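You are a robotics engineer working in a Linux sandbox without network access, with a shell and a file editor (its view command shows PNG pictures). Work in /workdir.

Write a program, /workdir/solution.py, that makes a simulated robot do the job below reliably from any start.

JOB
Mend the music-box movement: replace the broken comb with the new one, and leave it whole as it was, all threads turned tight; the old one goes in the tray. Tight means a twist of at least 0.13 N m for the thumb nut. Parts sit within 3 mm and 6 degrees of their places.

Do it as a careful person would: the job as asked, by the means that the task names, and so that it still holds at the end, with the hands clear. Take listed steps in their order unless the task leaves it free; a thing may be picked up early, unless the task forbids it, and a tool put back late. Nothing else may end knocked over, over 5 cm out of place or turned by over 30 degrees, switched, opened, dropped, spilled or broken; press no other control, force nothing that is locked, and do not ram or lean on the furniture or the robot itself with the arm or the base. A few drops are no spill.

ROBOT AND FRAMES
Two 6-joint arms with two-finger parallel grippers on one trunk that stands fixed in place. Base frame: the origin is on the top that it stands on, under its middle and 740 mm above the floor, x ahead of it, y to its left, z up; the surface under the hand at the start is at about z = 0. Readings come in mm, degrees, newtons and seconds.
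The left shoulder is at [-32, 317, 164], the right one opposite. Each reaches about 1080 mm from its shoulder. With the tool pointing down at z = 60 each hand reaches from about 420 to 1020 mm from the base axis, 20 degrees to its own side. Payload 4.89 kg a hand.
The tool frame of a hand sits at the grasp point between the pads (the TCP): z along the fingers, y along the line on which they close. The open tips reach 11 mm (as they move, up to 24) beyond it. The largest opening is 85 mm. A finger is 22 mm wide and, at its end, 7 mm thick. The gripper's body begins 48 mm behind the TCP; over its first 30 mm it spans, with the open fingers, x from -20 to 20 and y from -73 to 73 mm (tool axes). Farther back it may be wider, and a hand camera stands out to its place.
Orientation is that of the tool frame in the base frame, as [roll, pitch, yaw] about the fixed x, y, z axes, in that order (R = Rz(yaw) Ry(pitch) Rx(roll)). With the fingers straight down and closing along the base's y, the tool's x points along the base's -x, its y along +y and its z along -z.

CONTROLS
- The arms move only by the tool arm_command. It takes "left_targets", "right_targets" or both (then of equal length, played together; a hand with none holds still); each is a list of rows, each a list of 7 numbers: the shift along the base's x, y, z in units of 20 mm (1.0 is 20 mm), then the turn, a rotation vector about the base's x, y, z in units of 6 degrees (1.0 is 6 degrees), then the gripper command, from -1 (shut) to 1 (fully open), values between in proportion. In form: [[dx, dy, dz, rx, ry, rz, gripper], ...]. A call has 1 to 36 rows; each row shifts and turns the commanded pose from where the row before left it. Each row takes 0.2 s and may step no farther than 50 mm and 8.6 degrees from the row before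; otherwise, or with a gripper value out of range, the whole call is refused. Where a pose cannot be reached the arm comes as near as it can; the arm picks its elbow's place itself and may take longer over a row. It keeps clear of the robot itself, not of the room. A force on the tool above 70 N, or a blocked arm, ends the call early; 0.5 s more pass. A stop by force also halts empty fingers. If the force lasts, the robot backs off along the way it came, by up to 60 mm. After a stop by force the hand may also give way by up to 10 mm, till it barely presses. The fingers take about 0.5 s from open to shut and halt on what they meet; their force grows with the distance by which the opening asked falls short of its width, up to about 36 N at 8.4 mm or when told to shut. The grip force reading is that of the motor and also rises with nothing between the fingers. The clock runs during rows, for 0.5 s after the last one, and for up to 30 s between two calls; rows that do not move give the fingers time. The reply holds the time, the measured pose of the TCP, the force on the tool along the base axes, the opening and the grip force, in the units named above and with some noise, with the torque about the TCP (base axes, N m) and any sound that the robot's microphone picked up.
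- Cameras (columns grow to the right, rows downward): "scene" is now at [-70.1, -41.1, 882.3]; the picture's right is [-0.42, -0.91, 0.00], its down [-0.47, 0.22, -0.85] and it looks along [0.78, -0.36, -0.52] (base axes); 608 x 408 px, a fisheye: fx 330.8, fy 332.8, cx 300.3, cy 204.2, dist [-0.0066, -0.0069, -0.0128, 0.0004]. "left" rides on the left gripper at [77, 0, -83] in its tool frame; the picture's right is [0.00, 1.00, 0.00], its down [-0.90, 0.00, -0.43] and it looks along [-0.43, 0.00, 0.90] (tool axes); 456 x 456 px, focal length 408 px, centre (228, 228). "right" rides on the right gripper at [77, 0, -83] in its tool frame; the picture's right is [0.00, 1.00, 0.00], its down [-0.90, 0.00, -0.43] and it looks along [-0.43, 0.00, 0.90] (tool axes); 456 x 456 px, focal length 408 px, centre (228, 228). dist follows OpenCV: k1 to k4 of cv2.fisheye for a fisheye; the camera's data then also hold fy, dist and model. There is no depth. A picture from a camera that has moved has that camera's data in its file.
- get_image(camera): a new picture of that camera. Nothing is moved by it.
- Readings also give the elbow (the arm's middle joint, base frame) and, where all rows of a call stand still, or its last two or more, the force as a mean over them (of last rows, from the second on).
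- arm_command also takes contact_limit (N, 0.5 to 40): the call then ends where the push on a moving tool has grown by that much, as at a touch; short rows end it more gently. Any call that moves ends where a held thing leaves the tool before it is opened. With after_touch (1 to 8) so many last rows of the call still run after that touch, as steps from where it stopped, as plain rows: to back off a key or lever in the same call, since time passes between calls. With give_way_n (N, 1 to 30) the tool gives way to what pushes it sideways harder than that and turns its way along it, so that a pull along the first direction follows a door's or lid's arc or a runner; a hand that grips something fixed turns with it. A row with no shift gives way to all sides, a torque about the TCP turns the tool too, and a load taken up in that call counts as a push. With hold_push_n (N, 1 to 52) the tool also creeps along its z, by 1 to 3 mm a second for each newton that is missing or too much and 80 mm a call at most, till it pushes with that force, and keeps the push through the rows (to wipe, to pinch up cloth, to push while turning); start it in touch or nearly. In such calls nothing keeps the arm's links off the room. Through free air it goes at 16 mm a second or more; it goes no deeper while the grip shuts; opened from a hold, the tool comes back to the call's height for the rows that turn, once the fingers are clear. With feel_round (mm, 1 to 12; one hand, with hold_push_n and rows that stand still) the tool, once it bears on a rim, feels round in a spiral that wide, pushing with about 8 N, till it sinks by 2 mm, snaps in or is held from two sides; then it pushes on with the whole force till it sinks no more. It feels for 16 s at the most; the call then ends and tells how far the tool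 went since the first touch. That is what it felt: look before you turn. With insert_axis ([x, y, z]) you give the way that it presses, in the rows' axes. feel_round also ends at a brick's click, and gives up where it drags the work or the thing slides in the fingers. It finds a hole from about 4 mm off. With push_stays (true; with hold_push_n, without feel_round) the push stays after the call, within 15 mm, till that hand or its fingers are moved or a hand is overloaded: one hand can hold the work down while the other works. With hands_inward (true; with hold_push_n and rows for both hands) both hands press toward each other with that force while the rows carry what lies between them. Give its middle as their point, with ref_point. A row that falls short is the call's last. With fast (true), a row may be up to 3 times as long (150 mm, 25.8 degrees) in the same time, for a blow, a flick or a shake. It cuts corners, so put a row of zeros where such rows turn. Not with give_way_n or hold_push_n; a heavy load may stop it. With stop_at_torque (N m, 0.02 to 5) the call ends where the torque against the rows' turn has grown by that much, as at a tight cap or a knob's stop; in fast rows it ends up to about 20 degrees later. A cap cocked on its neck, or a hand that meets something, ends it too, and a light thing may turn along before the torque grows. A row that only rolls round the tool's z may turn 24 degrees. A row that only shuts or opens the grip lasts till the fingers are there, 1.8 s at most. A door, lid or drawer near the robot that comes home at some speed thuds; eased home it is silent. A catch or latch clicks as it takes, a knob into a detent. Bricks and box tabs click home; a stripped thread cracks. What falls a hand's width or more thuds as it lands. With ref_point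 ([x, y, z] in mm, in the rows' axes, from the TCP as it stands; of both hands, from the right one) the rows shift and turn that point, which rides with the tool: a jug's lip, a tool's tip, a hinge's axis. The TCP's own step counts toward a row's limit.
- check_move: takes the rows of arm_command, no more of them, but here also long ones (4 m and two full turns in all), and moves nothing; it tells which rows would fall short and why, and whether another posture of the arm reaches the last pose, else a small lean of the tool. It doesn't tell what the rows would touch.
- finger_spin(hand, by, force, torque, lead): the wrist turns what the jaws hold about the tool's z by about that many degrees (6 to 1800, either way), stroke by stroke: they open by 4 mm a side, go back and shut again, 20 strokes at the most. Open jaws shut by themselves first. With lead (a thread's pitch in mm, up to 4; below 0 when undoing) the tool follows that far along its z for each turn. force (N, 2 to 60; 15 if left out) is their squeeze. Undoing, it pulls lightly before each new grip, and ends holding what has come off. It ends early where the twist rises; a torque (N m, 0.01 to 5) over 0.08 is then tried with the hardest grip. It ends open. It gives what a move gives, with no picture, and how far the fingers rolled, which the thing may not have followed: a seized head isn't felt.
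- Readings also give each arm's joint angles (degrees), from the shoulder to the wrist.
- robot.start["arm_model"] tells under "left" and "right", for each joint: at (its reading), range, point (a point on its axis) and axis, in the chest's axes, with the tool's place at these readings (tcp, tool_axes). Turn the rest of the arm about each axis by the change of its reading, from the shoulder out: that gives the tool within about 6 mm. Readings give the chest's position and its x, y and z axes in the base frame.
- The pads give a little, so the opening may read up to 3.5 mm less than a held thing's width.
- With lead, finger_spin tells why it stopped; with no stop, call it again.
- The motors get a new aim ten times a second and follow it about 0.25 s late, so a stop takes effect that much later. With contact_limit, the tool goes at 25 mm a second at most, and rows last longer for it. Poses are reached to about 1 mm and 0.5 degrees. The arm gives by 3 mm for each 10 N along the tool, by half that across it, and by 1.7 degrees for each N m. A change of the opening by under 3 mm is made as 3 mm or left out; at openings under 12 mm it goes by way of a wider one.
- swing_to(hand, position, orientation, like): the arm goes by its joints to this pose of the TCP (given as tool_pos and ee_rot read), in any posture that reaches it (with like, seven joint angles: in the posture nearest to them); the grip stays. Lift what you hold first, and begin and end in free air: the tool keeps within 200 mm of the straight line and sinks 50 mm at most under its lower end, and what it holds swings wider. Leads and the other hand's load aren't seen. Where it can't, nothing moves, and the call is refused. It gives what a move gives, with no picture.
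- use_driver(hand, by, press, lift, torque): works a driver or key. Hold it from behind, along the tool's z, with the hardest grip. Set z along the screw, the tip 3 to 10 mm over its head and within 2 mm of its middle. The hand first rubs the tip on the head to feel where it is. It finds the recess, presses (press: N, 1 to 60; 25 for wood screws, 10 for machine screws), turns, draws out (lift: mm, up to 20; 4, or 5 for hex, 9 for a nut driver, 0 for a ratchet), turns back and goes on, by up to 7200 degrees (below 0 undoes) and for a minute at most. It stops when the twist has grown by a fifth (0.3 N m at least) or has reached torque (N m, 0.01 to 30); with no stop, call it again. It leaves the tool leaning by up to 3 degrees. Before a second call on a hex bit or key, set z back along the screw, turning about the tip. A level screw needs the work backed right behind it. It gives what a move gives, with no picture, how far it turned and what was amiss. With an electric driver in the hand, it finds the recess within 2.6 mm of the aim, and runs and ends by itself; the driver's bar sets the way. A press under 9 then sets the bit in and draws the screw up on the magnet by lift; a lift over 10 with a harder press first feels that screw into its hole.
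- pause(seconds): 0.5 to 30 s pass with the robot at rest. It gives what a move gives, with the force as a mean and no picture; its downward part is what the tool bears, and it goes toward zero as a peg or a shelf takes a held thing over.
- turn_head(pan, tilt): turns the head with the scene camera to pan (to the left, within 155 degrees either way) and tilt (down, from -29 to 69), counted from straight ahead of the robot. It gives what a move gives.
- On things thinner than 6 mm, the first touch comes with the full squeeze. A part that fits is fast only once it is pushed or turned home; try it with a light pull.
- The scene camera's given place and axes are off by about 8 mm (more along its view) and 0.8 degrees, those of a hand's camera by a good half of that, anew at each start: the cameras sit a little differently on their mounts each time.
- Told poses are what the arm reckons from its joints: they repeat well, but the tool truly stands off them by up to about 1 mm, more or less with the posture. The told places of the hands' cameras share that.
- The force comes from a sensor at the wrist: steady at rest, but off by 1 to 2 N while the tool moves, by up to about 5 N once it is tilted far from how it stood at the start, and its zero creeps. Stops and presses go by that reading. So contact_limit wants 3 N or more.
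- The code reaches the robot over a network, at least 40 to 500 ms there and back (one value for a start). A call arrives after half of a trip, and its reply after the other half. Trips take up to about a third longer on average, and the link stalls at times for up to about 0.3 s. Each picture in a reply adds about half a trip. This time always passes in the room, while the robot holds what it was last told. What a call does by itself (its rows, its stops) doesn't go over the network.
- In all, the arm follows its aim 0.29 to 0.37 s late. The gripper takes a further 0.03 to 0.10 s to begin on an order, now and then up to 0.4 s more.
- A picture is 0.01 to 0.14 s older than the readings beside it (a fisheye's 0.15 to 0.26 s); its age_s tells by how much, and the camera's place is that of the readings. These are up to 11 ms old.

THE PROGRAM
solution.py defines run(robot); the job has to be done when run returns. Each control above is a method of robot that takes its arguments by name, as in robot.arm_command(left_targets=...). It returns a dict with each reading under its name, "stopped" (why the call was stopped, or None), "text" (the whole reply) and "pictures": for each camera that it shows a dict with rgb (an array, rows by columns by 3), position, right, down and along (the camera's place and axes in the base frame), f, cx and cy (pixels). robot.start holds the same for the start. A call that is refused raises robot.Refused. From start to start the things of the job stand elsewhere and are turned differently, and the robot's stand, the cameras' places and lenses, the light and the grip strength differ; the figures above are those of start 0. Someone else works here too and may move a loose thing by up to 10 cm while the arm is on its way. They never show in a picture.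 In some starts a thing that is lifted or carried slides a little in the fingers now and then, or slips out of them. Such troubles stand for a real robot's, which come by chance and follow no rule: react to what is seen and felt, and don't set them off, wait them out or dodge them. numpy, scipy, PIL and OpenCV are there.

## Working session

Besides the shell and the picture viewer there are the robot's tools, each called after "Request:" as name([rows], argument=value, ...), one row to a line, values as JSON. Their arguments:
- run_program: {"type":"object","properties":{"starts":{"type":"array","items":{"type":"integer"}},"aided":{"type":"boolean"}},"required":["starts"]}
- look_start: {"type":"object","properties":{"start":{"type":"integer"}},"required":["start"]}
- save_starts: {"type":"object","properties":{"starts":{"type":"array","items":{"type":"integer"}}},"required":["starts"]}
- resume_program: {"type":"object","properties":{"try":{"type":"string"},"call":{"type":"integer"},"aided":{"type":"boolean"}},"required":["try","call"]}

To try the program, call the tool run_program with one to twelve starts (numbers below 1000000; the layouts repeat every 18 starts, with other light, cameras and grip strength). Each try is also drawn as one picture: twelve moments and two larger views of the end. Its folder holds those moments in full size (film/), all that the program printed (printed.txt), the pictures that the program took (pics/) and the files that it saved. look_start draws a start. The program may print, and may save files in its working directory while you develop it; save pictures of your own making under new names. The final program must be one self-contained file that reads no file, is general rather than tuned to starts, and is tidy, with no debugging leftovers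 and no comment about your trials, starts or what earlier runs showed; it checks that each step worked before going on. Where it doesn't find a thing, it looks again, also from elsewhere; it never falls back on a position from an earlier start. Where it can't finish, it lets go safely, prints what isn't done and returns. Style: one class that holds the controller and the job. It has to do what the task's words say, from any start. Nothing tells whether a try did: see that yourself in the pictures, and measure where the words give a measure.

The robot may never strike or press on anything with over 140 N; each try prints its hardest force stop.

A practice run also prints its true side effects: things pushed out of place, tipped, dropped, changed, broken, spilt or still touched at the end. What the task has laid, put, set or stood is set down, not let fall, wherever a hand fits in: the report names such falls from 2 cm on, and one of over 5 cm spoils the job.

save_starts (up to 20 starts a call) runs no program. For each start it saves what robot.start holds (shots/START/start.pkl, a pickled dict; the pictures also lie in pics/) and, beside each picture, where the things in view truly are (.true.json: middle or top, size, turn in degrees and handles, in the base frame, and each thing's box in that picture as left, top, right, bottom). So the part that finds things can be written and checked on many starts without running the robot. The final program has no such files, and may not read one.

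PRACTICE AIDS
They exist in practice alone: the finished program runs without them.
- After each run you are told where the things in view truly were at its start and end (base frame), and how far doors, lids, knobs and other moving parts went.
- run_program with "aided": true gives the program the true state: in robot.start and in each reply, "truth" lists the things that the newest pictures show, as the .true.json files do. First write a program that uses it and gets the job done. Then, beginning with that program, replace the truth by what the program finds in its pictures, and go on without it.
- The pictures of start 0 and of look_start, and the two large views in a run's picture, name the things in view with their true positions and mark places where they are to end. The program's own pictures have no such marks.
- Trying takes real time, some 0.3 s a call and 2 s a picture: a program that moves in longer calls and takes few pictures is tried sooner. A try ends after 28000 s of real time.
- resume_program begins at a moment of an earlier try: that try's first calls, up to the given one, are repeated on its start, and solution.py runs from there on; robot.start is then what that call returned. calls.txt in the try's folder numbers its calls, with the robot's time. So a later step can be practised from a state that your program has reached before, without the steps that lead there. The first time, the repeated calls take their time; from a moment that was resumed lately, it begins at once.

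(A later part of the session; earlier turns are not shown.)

View /workdir/pics/all_right.png

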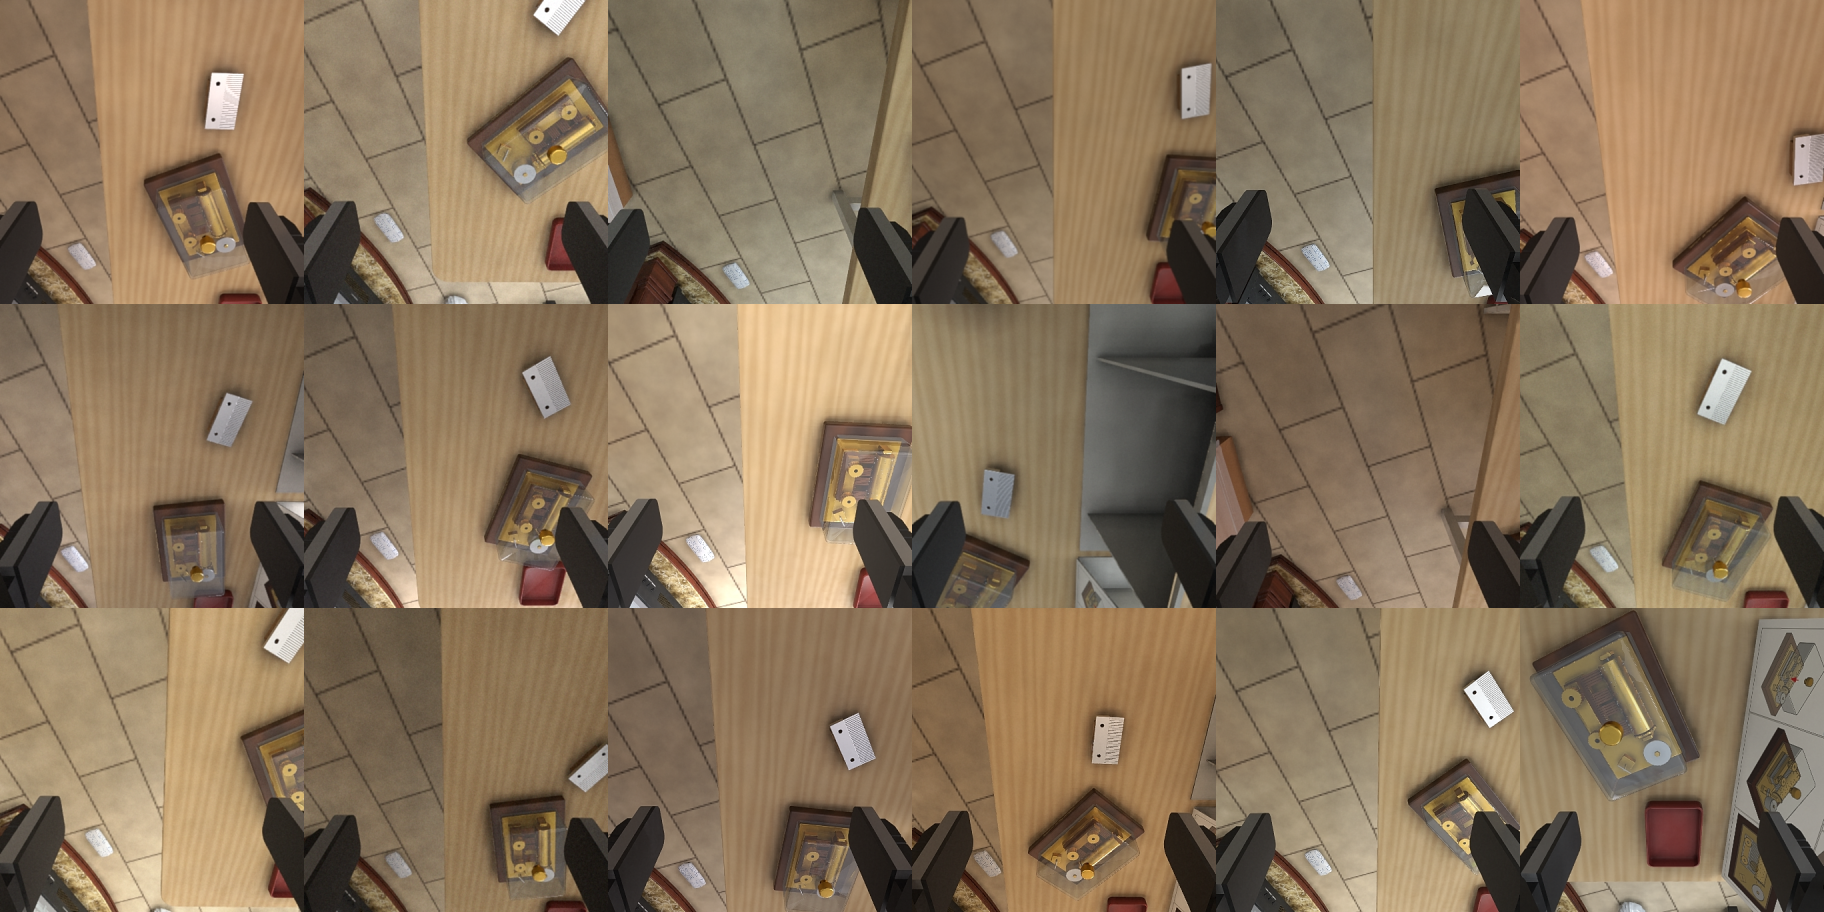

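View /workdir/pics/all_scene0.png

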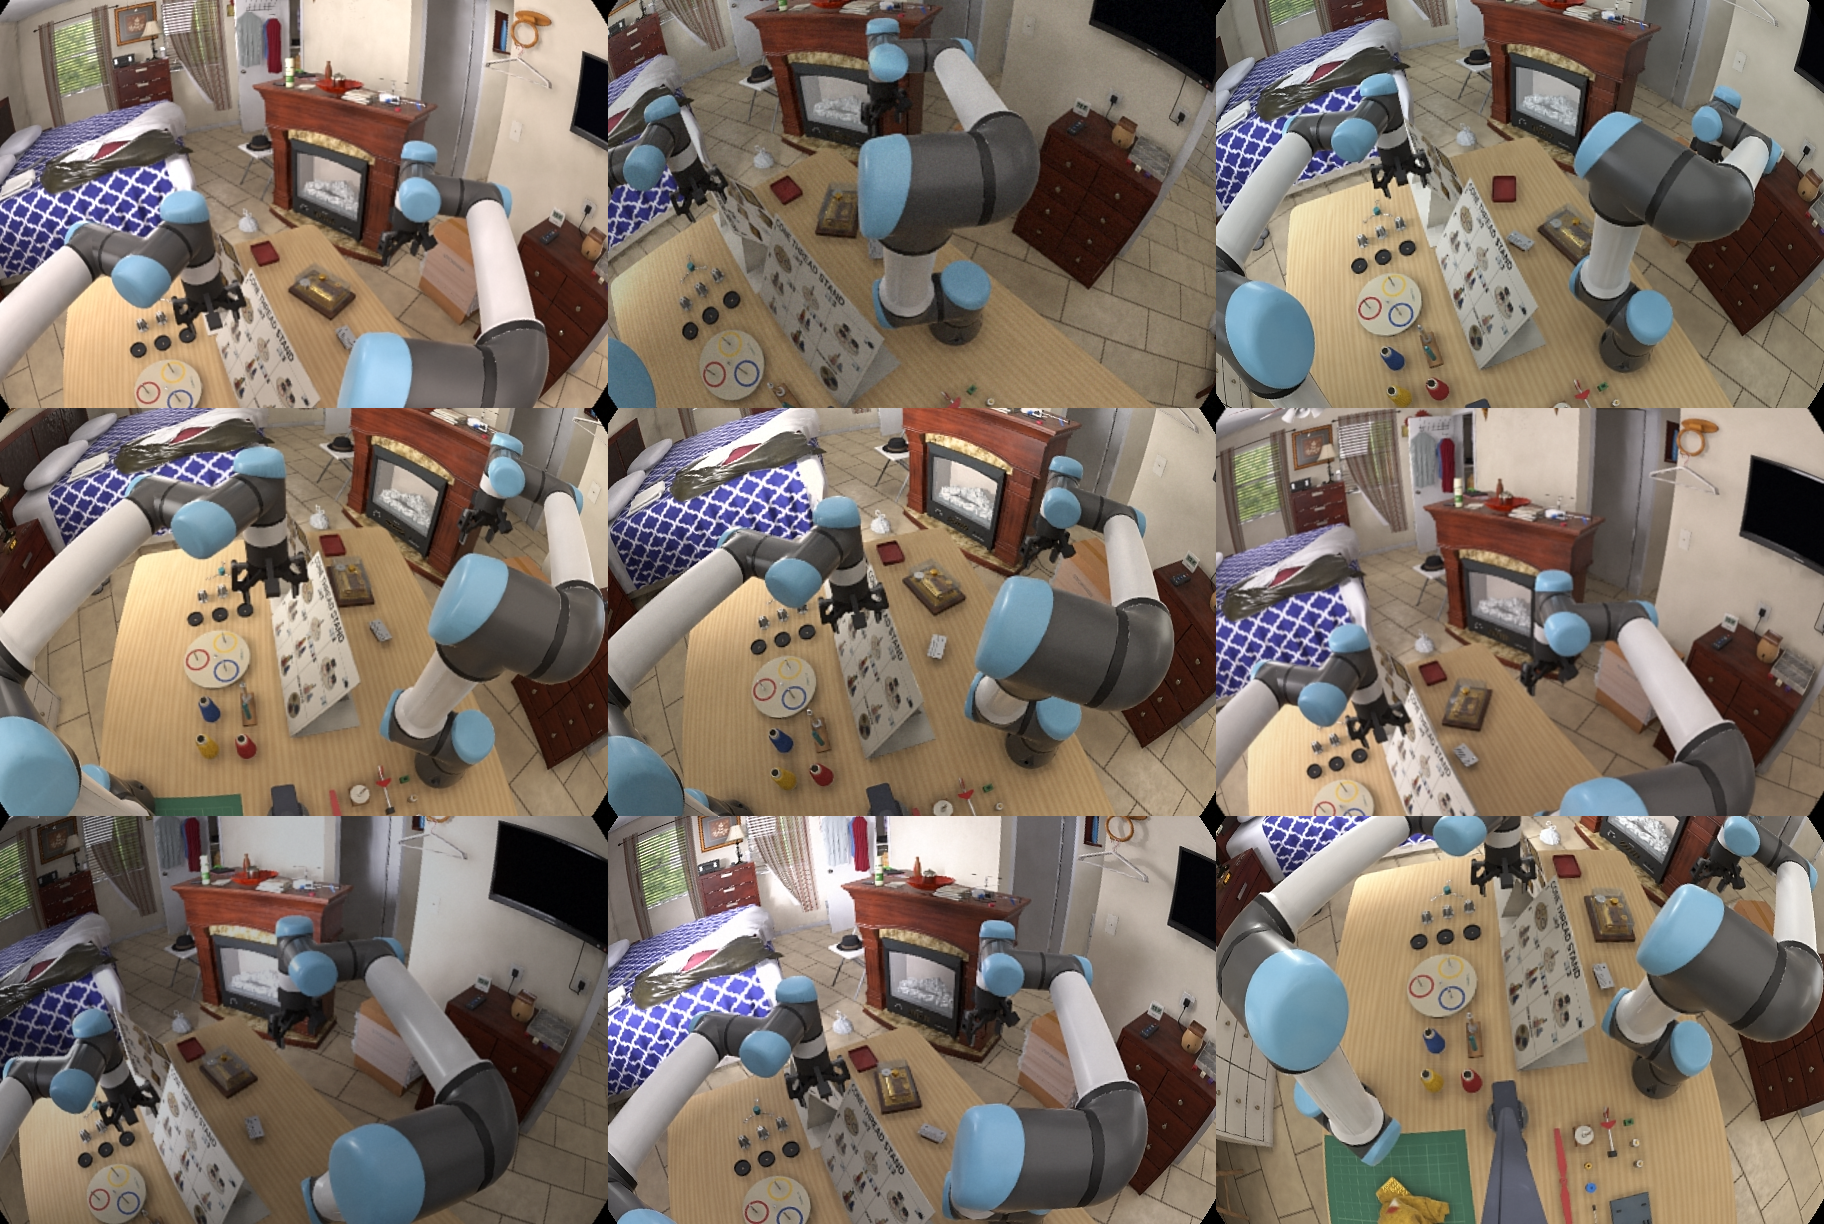

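View /workdir/pics/all_scene1.png

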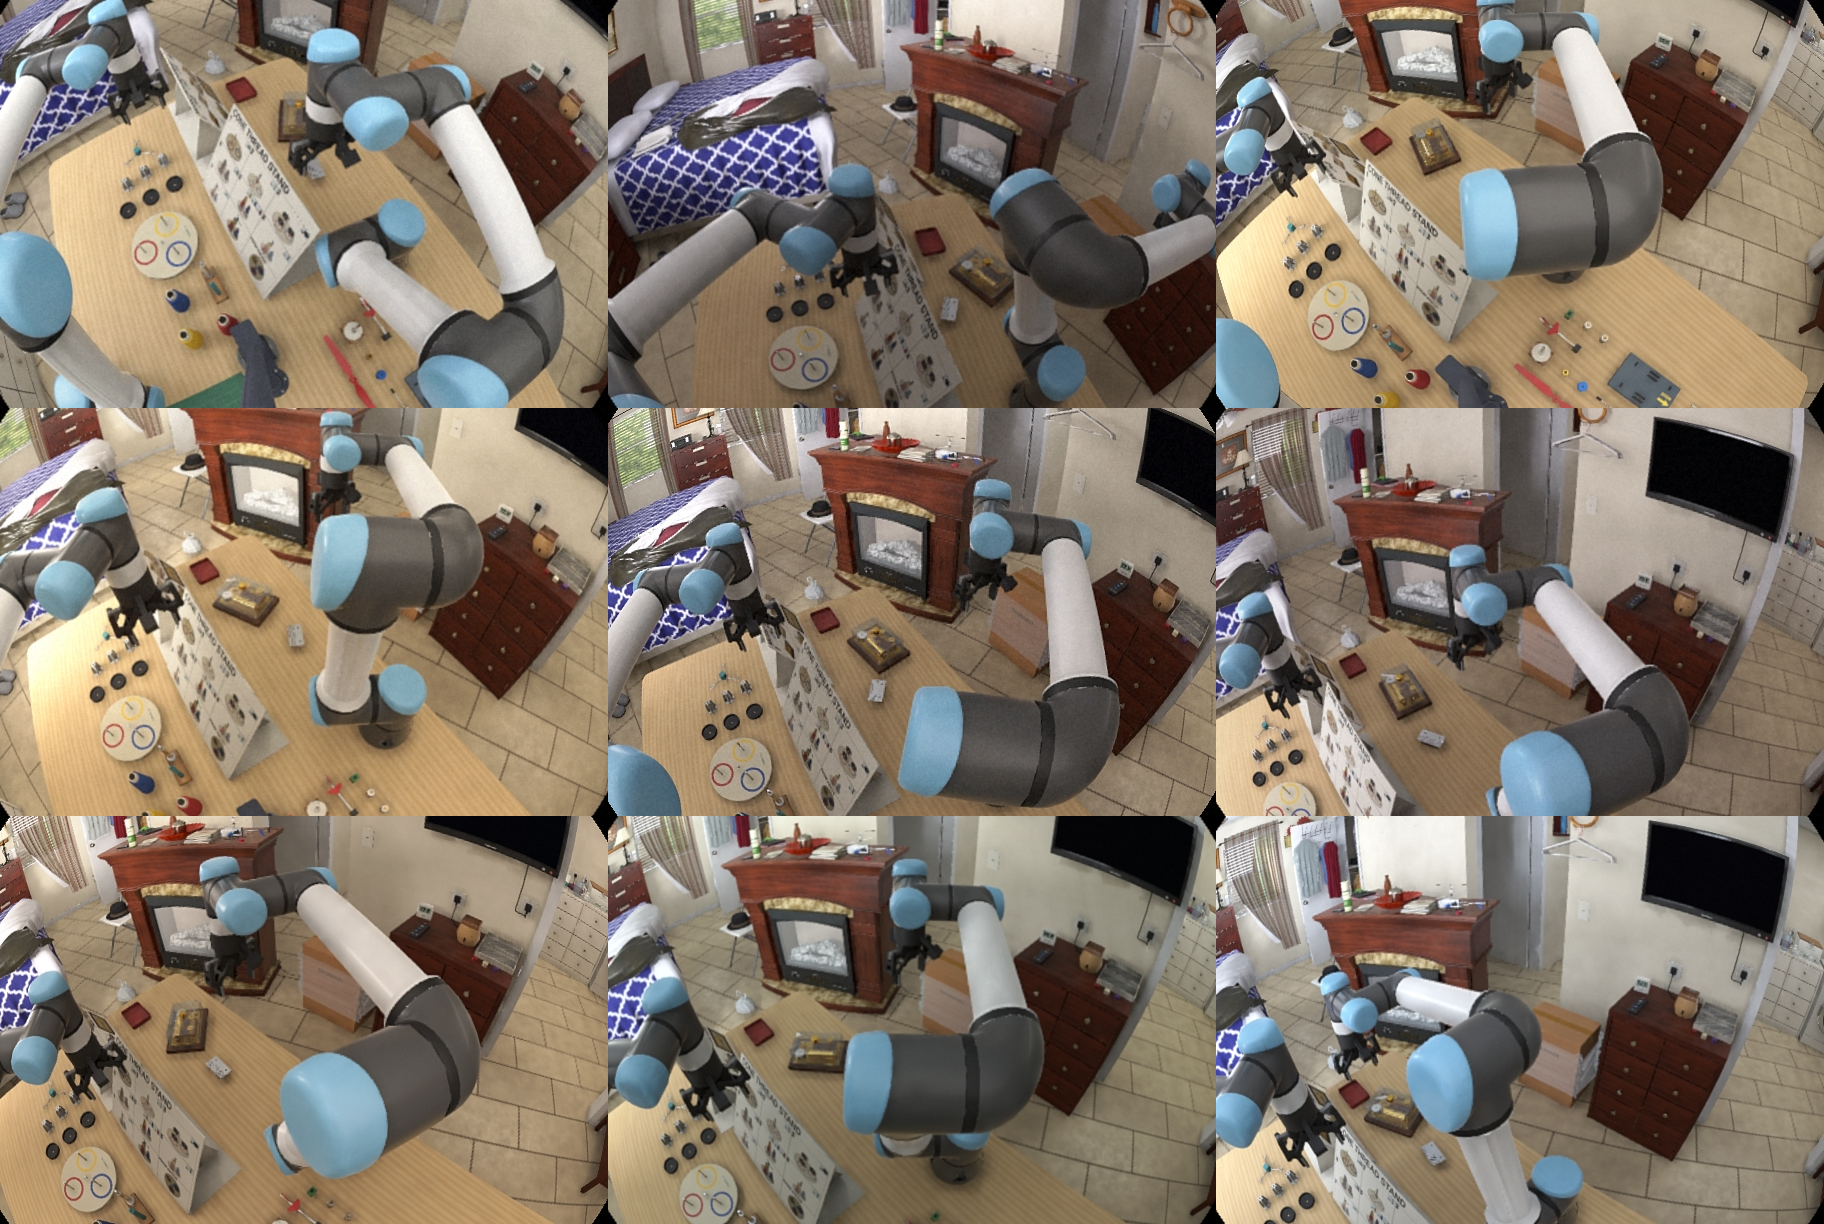

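```bash
mkdir -p /workdir/dev; cd /workdir; cat > dev/base.py <<'E'
import numpy as np, cv2, pickle, time
from scipy.spatial.transform import Rotation as Rot

CAM_POS=np.array([77.,0,-83])
_a=np.radians(25.55)
CAM_R=np.array([[0,1,0],[-np.cos(_a),0,-np.sin(_a)],[-np.sin(_a),0,np.cos(_a)]]).T
def Rz(d): return Rot.from_euler('z',d,degrees=True).as_matrix()
def down(yaw=0): return Rz(yaw)@np.diag([-1.,1,-1])
class B:
    def __init__(s,robot):
        s.r=robot; s.last=robot.start; s.grip=min(1,s.last['right_opening']/42.5-1); s.sync(); s.log=[]
    def sync(s):
        s.p,s.R=s.pose()
    def pose(s):
        return np.array(s.last['right_tool_pos'],float),Rot.from_euler('xyz',s.last['right_ee_rot'],degrees=True).as_matrix()
    def show(s,tag=''):
        l=s.last
        print(tag,'t',l['clock'],'pos',l['right_tool_pos'],'rot',l['right_ee_rot'],'F',l['right_wrist_force'],'T',l['right_ft_torque'],'open',l['right_opening'],'gf',l['right_grasp_force'],'stop',l['stopped'])
    def move(s,p=None,R=None,open=None,step=30,rstep=8,hold=0,**kw):
        p=s.p if p is None else np.array(p,float); R=s.R if R is None else R
        if open is not None: s.grip=float(np.clip(open/42.5-1,-1,1))
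        d=p-s.p; rv=Rot.from_matrix(R@s.R.T).as_rotvec(degrees=True)
        n=int(max(1,np.ceil(np.linalg.norm(d)/step),np.ceil(np.linalg.norm(rv)/rstep)))
        rows=[[*(d/n/20),*(rv/n/6),s.grip]]*n+[[0,0,0,0,0,0,s.grip]]*hold
        rows=[[float(v) for v in r] for r in rows]
        for i in range(0,len(rows),36):
            s.last=s.r.arm_command(right_targets=rows[i:i+36],**kw)
            if s.last['stopped']:
                s.sync(); return s.last
        s.p,s.R=p,R
        return s.last
    def cam(s,pos,along,right):
        along=np.array(along,float);along/=np.linalg.norm(along)
        right=np.array(right,float);right-=along*(right@along);right/=np.linalg.norm(right)
        C=np.array([right,np.cross(along,right),along]).T
        R=C@CAM_R.T
        return s.move(np.array(pos)-R@CAM_POS,R)
    def pic(s,name,cam='right'):
        r=s.r.get_image(camera=cam)
        p=r['pictures'][cam]
        pickle.dump((p,{k:v for k,v in r.items() if k!='pictures'}),open(name+'.pkl','wb'))
        return p
    def thing(s,name,r=None):
        return [t for t in (r or s.r.start)['truth'] if t['name']==name]
E
cat > dev/ex1.py <<'E'
def run(robot):
    b=B(robot)
    print(robot.start['truth'] if 0 else '')
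    m=b.thing('music box movement')[0]; c=np.array(m['centre']); yaw=m['yaw']
    b.move([560,-430,340]); print(b.last['text']); print(b.last.keys(), list(b.last['pictures'].keys()))
    b.move(R=down(90)); b.show()
    for x in (716,):
        b.cam([x,-480,370],[0,1,-.58],[-1,0,0]); b.show(); b.pic('leaf')
    for x in (600,716,830):
      for z in (0,1):
        b.cam([x,-330+z*40,190+z*90],[0,1,-.58],[-1,0,0]); b.show(); b.pic(f'leaf{x}_{z}')
    b.move([600,-420,300],down(0))
    for h in (330,240):
        b.cam([c[0],c[1],h],[0,0,-1],Rz(yaw)@[0,1,0]); b.show(); b.pic(f'top{h}')
    for a in (0,90,180,-90):
        d=Rz(yaw+a)@np.array([1,0,0])
        al=np.array([d[0],d[1],-1.3]);al/=np.linalg.norm(al)
        b.move([c[0],c[1],300],down(yaw+a/2 if a>=0 else yaw+45))
        b.move([c[0],c[1],300],down(yaw+a))
        b.cam(np.array([c[0],c[1],50])-al*250,al,Rz(yaw+a)@[0,1,0]); b.show(); b.pic(f'obl{a}')
    b.move([c[0],c[1],300],down(0))
    n=b.thing('new comb')[0]; c=n['centre']
    b.cam([c[0],c[1],170],[0,0,-1],Rz(n['yaw'])@[0,1,0]); b.show(); b.pic(f'comb')
    b.move([c[0],c[1],70],down(n['yaw'])); b.pic('comb2')
    b.move([c[0],c[1],70],down(n['yaw']+90)); b.pic('comb3')
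    b.move([c[0],c[1],200])
E
cat dev/base.py dev/ex1.py > solution.py
```

```text
(no output)
```

Request:
run_program(starts=[1], aided=true)

```text
start 1: the program ran to its end; ended at 74 s after 45 calls; force stops 0; side effects: none; picture: runs/003_start1/film.png
truly, at the start (base frame, mm): music box movement middle [583.0, -421.0, 31.0], turned -48.0 degrees; new comb middle [389.0, -414.0, 16.0], turned -34.0 degrees; clamp bar middle [549.0, -425.0, 48.0], turned -48.0 degrees; dust cover middle [583.0, -421.0, 61.0], turned -48.0 degrees; thumb nut middle [531.0, -405.0, 61.0], turned -48.0 degrees; thumb nut middle [567.0, -445.0, 61.0], turned -48.0 degrees; broken comb middle [558.0, -417.0, 40.0], turned -48.0 degrees; scrap top [825.0, -325.0, 4.0], turned 0.0 degrees; music box leaflet middle [716.0, -124.0, 133.0], turned 0.0 degrees; cone holder middle [644.0, 54.0, 20.0], turned 180.0 degrees; cone cup middle [535.0, 49.0, 6.0], turned 180.0 degrees; cone holder middle [632.0, 127.0, 20.0], turned 180.0 degrees; cone cup middle [530.0, 137.0, 6.0], turned 180.0 degrees; comb rest middle [389.0, -415.0, 6.0], turned -34.0 degrees; thread stand leaflet middle [280.0, -134.0, 133.0], turned 180.0 degrees; cone holder middle [620.0, 200.0, 20.0], turned 180.0 degrees
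truly, at the end (base frame, mm): music box movement middle [583.0, -421.0, 31.0], turned -48.0 degrees; new comb middle [389.0, -414.0, 16.0], turned -34.0 degrees; clamp bar middle [549.0, -425.0, 48.0], turned -48.0 degrees; dust cover middle [583.0, -421.0, 61.0], turned -48.0 degrees; thumb nut middle [531.0, -405.0, 61.0], turned -48.0 degrees; broken comb middle [558.0, -417.0, 40.0], turned -48.0 degrees; scrap top [825.0, -325.0, 4.0], turned 0.0 degrees; comb rest middle [389.0, -415.0, 6.0], turned -34.0 degrees; music box leaflet middle [716.0, -124.0, 133.0], turned 0.0 degrees; thread stand leaflet middle [280.0, -134.0, 133.0], turned 180.0 degrees; cone holder middle [644.0, 54.0, 20.0], turned 180.0 degrees; cone cup middle [535.0, 49.0, 6.0], turned 180.0 degrees; cone holder middle [632.0, 127.0, 20.0], turned 180.0 degrees; cone cup middle [530.0, 137.0, 6.0], turned 180.0 degrees; cone holder middle [620.0, 200.0, 20.0], turned 180.0 degrees; thread guide middle [739.0, 143.0, 11.0], turned -155.0 degrees
n: [-0.1, -0.0, 164.0]
chest axes: [[1.0, 0.0001, 0.0], [-0.0001, 1.0, 0.0], [0.0, 0.0, 1.0]]
head pan, tilt: [-43.5, 46.5]
dict_keys(['stopped', 'text', 'clock', 'left_tool_pos', 'left_ee_rot', 'left_wrist_force', 'left_ft_torque', 'left_opening', 'left_grasp_force', 'left_joint angles', 'left_elbow', 'right_tool_pos', 'right_ee_rot', 'right_wrist_force', 'right_ft_torque', 'right_opening', 'right_grasp_force', 'right_joint angles', 'right_elbow', "right joints allow a turn about the tool's z of", 'chest position', 'chest axes', 'head pan, tilt', 'truth', 'pictures']) []
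 t 5.0 pos [560.5, -429.8, 339.8] rot [180.0, 0.1, -89.6] F [-0.8, 0.0, 0.4] T [-0.01, -0.11, -0.01] open 85.1 gf 0.0 stop None
 t 7.1 pos [716.7, -369.0, 345.1] rot [-179.9, 34.1, -89.9] F [1.4, -0.4, 0.4] T [0.04, 0.16, 0.08] open 85.1 gf 0.0 stop None
 t 10.1 pos [599.5, -218.4, 164.2] rot [-179.9, 34.2, -90.0] F [1.6, -0.5, -0.5] T [0.13, 0.2, 0.11] open 85.1 gf 0.0 stop None
 t 12.1 pos [599.6, -178.2, 254.7] rot [-179.8, 34.1, -89.9] F [0.9, -0.2, -1.4] T [0.14, 0.14, 0.04] open 85.1 gf 0.0 stop None
 t 14.5 pos [715.8, -219.1, 164.4] rot [-180.0, 34.2, -89.9] F [1.1, -0.8, 0.2] T [0.08, 0.13, 0.07] open 85.1 gf 0.0 stop None
 t 16.5 pos [715.6, -179.0, 254.3] rot [-179.9, 34.1, -90.0] F [1.7, 0.1, -1.3] T [0.1, 0.23, 0.11] open 85.1 gf 0.1 stop None
 t 18.9 pos [829.8, -219.1, 164.5] rot [180.0, 34.2, -89.9] F [1.2, 0.3, -1.5] T [0.1, 0.17, 0.06] open 85.1 gf 0.1 stop None
 t 20.9 pos [829.2, -179.0, 255.0] rot [-179.8, 34.1, -89.9] F [2.1, -0.4, -1.0] T [0.14, 0.25, 0.13] open 85.1 gf 0.0 stop None
 t 26.7 pos [605.1, -445.5, 222.5] rot [-179.9, -25.8, 131.8] F [0.9, 0.7, -0.4] T [-0.06, 0.13, 0.08] open 85.1 gf 0.0 stop None
 t 28.5 pos [605.3, -445.3, 131.8] rot [-179.9, -25.9, 132.0] F [0.7, 0.4, -0.3] T [-0.03, 0.09, 0.05] open 85.1 gf 0.1 stop None
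 t 33.8 pos [542.3, -375.4, 183.1] rot [-179.8, 12.0, 131.9] F [-0.4, 0.2, 0.1] T [-0.01, -0.07, 0.04] open 85.1 gf 0.1 stop None
 t 40.1 pos [537.8, -459.8, 183.2] rot [-179.7, 11.9, -137.8] F [0.6, 0.3, 0.4] T [-0.05, 0.11, 0.0] open 85.1 gf 0.1 stop None
 t 47.4 pos [622.2, -464.4, 183.0] rot [179.9, 12.3, -47.7] F [0.2, 0.2, 0.0] T [-0.03, 0.04, 0.02] open 85.1 gf 0.0 stop None
 t 58.1 pos [625.8, -380.2, 183.1] rot [-179.9, 12.1, 42.1] F [0.1, 0.7, 0.0] T [-0.1, -0.02, 0.04] open 85.1 gf 0.0 stop None
 t 65.8 pos [414.8, -431.3, 62.4] rot [179.7, -25.3, 145.9] F [0.8, 0.9, -0.2] T [-0.07, 0.1, 0.07] open 85.1 gf 0.1 stop None
```

```bash
cd /workdir; ls runs/003_start1 runs/003_start1/*/; head -c 1800 runs/003_start1/printed.txt; cat runs/003_start1/calls.txt | head -8 | cut -c1-300
cat > dev/mont.py <<'E'
import sys,pickle,cv2,numpy as np
def load(f):
    if f.endswith('.pkl'): return pickle.load(open(f,'rb'))[0]['rgb'][:,:,::-1].copy()
    return cv2.imread(f)
out=sys.argv[1]; n=int(sys.argv[2]); sc=float(sys.argv[3]); fs=sys.argv[4:]
ims=[]
for f in fs:
    rot=f.endswith('@')
    im=load(f.rstrip('@'))
    if rot: im=im[::-1,::-1].copy()
    ims.append(cv2.resize(im,None,fx=sc,fy=sc,interpolation=cv2.INTER_CUBIC if sc>=1 else cv2.INTER_AREA))
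H=max(i.shape[0] for i in ims);W=max(i.shape[1] for i in ims)
ims=[cv2.copyMakeBorder(i,0,H-i.shape[0],0,W-i.shape[1],0) for i in ims]
while len(ims)%n: ims.append(ims[0]*0)
cv2.imwrite(out,np.vstack([np.hstack(ims[i:i+n]) for i in range(0,len(ims),n)]))
E
d=runs/003_start1; python3 dev/mont.py pics/a.png 1 2.2 $d/leaf.pkl@;  python3 dev/mont.py pics/b.png 3 1.3 $d/leaf{600,716,830}_1.pkl@ $d/leaf{600,716,830}_0.pkl@; python3 dev/mont.py pics/c.png 3 1.4 $d/top{330,240}.pkl $d/obl{0,90,180,-90}.pkl;  python3 dev/mont.py pics/d.png 3 1.3 $d/comb*.pkl
```

```text
runs/003_start1:
calls.txt
comb.pkl
comb2.pkl
comb3.pkl
film
film.png
leaf.pkl
leaf600_0.pkl
leaf600_1.pkl
leaf716_0.pkl
leaf716_1.pkl
leaf830_0.pkl
leaf830_1.pkl
obl-90.pkl
obl0.pkl
obl180.pkl
obl90.pkl
pics
printed.txt
solution.py
top240.pkl
top330.pkl

runs/003_start1/film/:
00_0s.png
01_5s.png
02_10s.png
03_24s.png
04_31s.png
05_36s.png
06_42s.png
07_47s.png
08_56s.png
09_68s.png
10_74s.png
11_74s.png

runs/003_start1/pics/:
000_left.json
000_left.png
000_right.json
000_right.png
000_scene.json
000_scene.png
005_right.json
005_right.png
008_right.json
008_right.png
010_right.json
010_right.png
012_right.json
012_right.png
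015_right.json
015_right.png
017_right.json
017_right.png
019_right.json
019_right.png
023_right.json
023_right.png
025_right.json
025_right.png
030_right.json
030_right.png
035_right.json
035_right.png
041_right.json
041_right.png
046_right.json
046_right.png
050_right.json
050_right.png
052_right.json
052_right.png
055_right.json
055_right.png

clock: 1.8
left_tool_pos: [559.7, -41.1, 331.7]
left_ee_rot: [180.0, 0.0, 180.0]
left_wrist_force: [-0.1, 0.5, -0.1]
left_ft_torque: [-0.06, -0.02, -0.01]
left_opening: 85.1
left_grasp_force: 0.1
left_joint angles: [31.3, 24.4, 0.0, 62.3, 86.7, 90.0, 31.3]
left_elbow: [206.0, 322.9, 551.0]
right_tool_pos: [560.2, -429.6, 339.7]
right_ee_rot: [-179.8, 0.1, 179.9]
right_wrist_force: [-0.7, -0.1, 0.2]
right_ft_torque: [0.0, -0.1, 0.02]
right_opening: 85.1
right_grasp_force: 0.1
right_joint angles: [-16.6, -1.4, 0.0, 92.5, 91.2, 90.1, -16.5]
right_elbow: [52.0, -410.0, 588.9]
right joints allow a turn about the tool's z of: [190.0, -150.0]
chest position: [-0.1, -0.0, 164.0]
chest axes: [[1.0, 0.0001, 0.0], [-0.0001, 1.0, 0.0], [0.0, 0.0, 1.0]]
head pan, tilt: [-43.5, 46.5]
dict_keys(['stopped', 'text', 'clock', 'left_tool_pos', 'left_ee_rot', 'left_wrist_force', 'left_ft_torque', 'left_opening', 'left_grasp_force', 'left_joint angles', 'left_elbow', 'right_tool_pos', 'right_ee_rot', 'right_wrist_force', 'right_ft_torque', 'right_opening', 'right_grasp_force', 'right_joint angles', 'right_elbow', "right joints allow a turn about the tool's z of", 'chest position', 'chest axes', 'head pan, tilt', 'truth', 'pictures']) []
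 t 5.0 pos [560.5, -429.8, 339.8] rot [180.0, 0.1, -89.6] F [-0.8, 0.0, 0.4] T [-0.01, -0.11, -0.01] open 85.1 gf 0.0 stop None
 t 7.1 pos [716.7, -369.0, 345.1] rot [-179.9, 34.1, -89.9] F [1.4, -0.4, 0.4] T [0.04, 0.16, 0.08] open 85.1 gf 0.0 stop None
 t 10.1 pos [599.5, -218.4, 164.2] rot [-179.9, 34.2, -90.0] F [1.6, -0.5, -0.5] T [0.13, 0.2, 0.11] open 85.1 gf 0.0 stop None
 t 12.1 pos [599.6, -178.2, 254.7] rot [-179.8, 34.1, -89.9] F [0.9, -0.2, -1.4] T [0.14, 0.14, 0.04] open 85.1 gf 0.0 stop None
 t 14.5 pos [715.8, -219.1, 164.4] rot [-180.0, 34.1 1.8 s arm_command
2 5.0 s arm_command
3 7.1 s arm_command
4 7.3 s get_image
5 10.1 s arm_command
6 10.3 s get_image
7 12.1 s arm_command
8 12.3 s get_image
```

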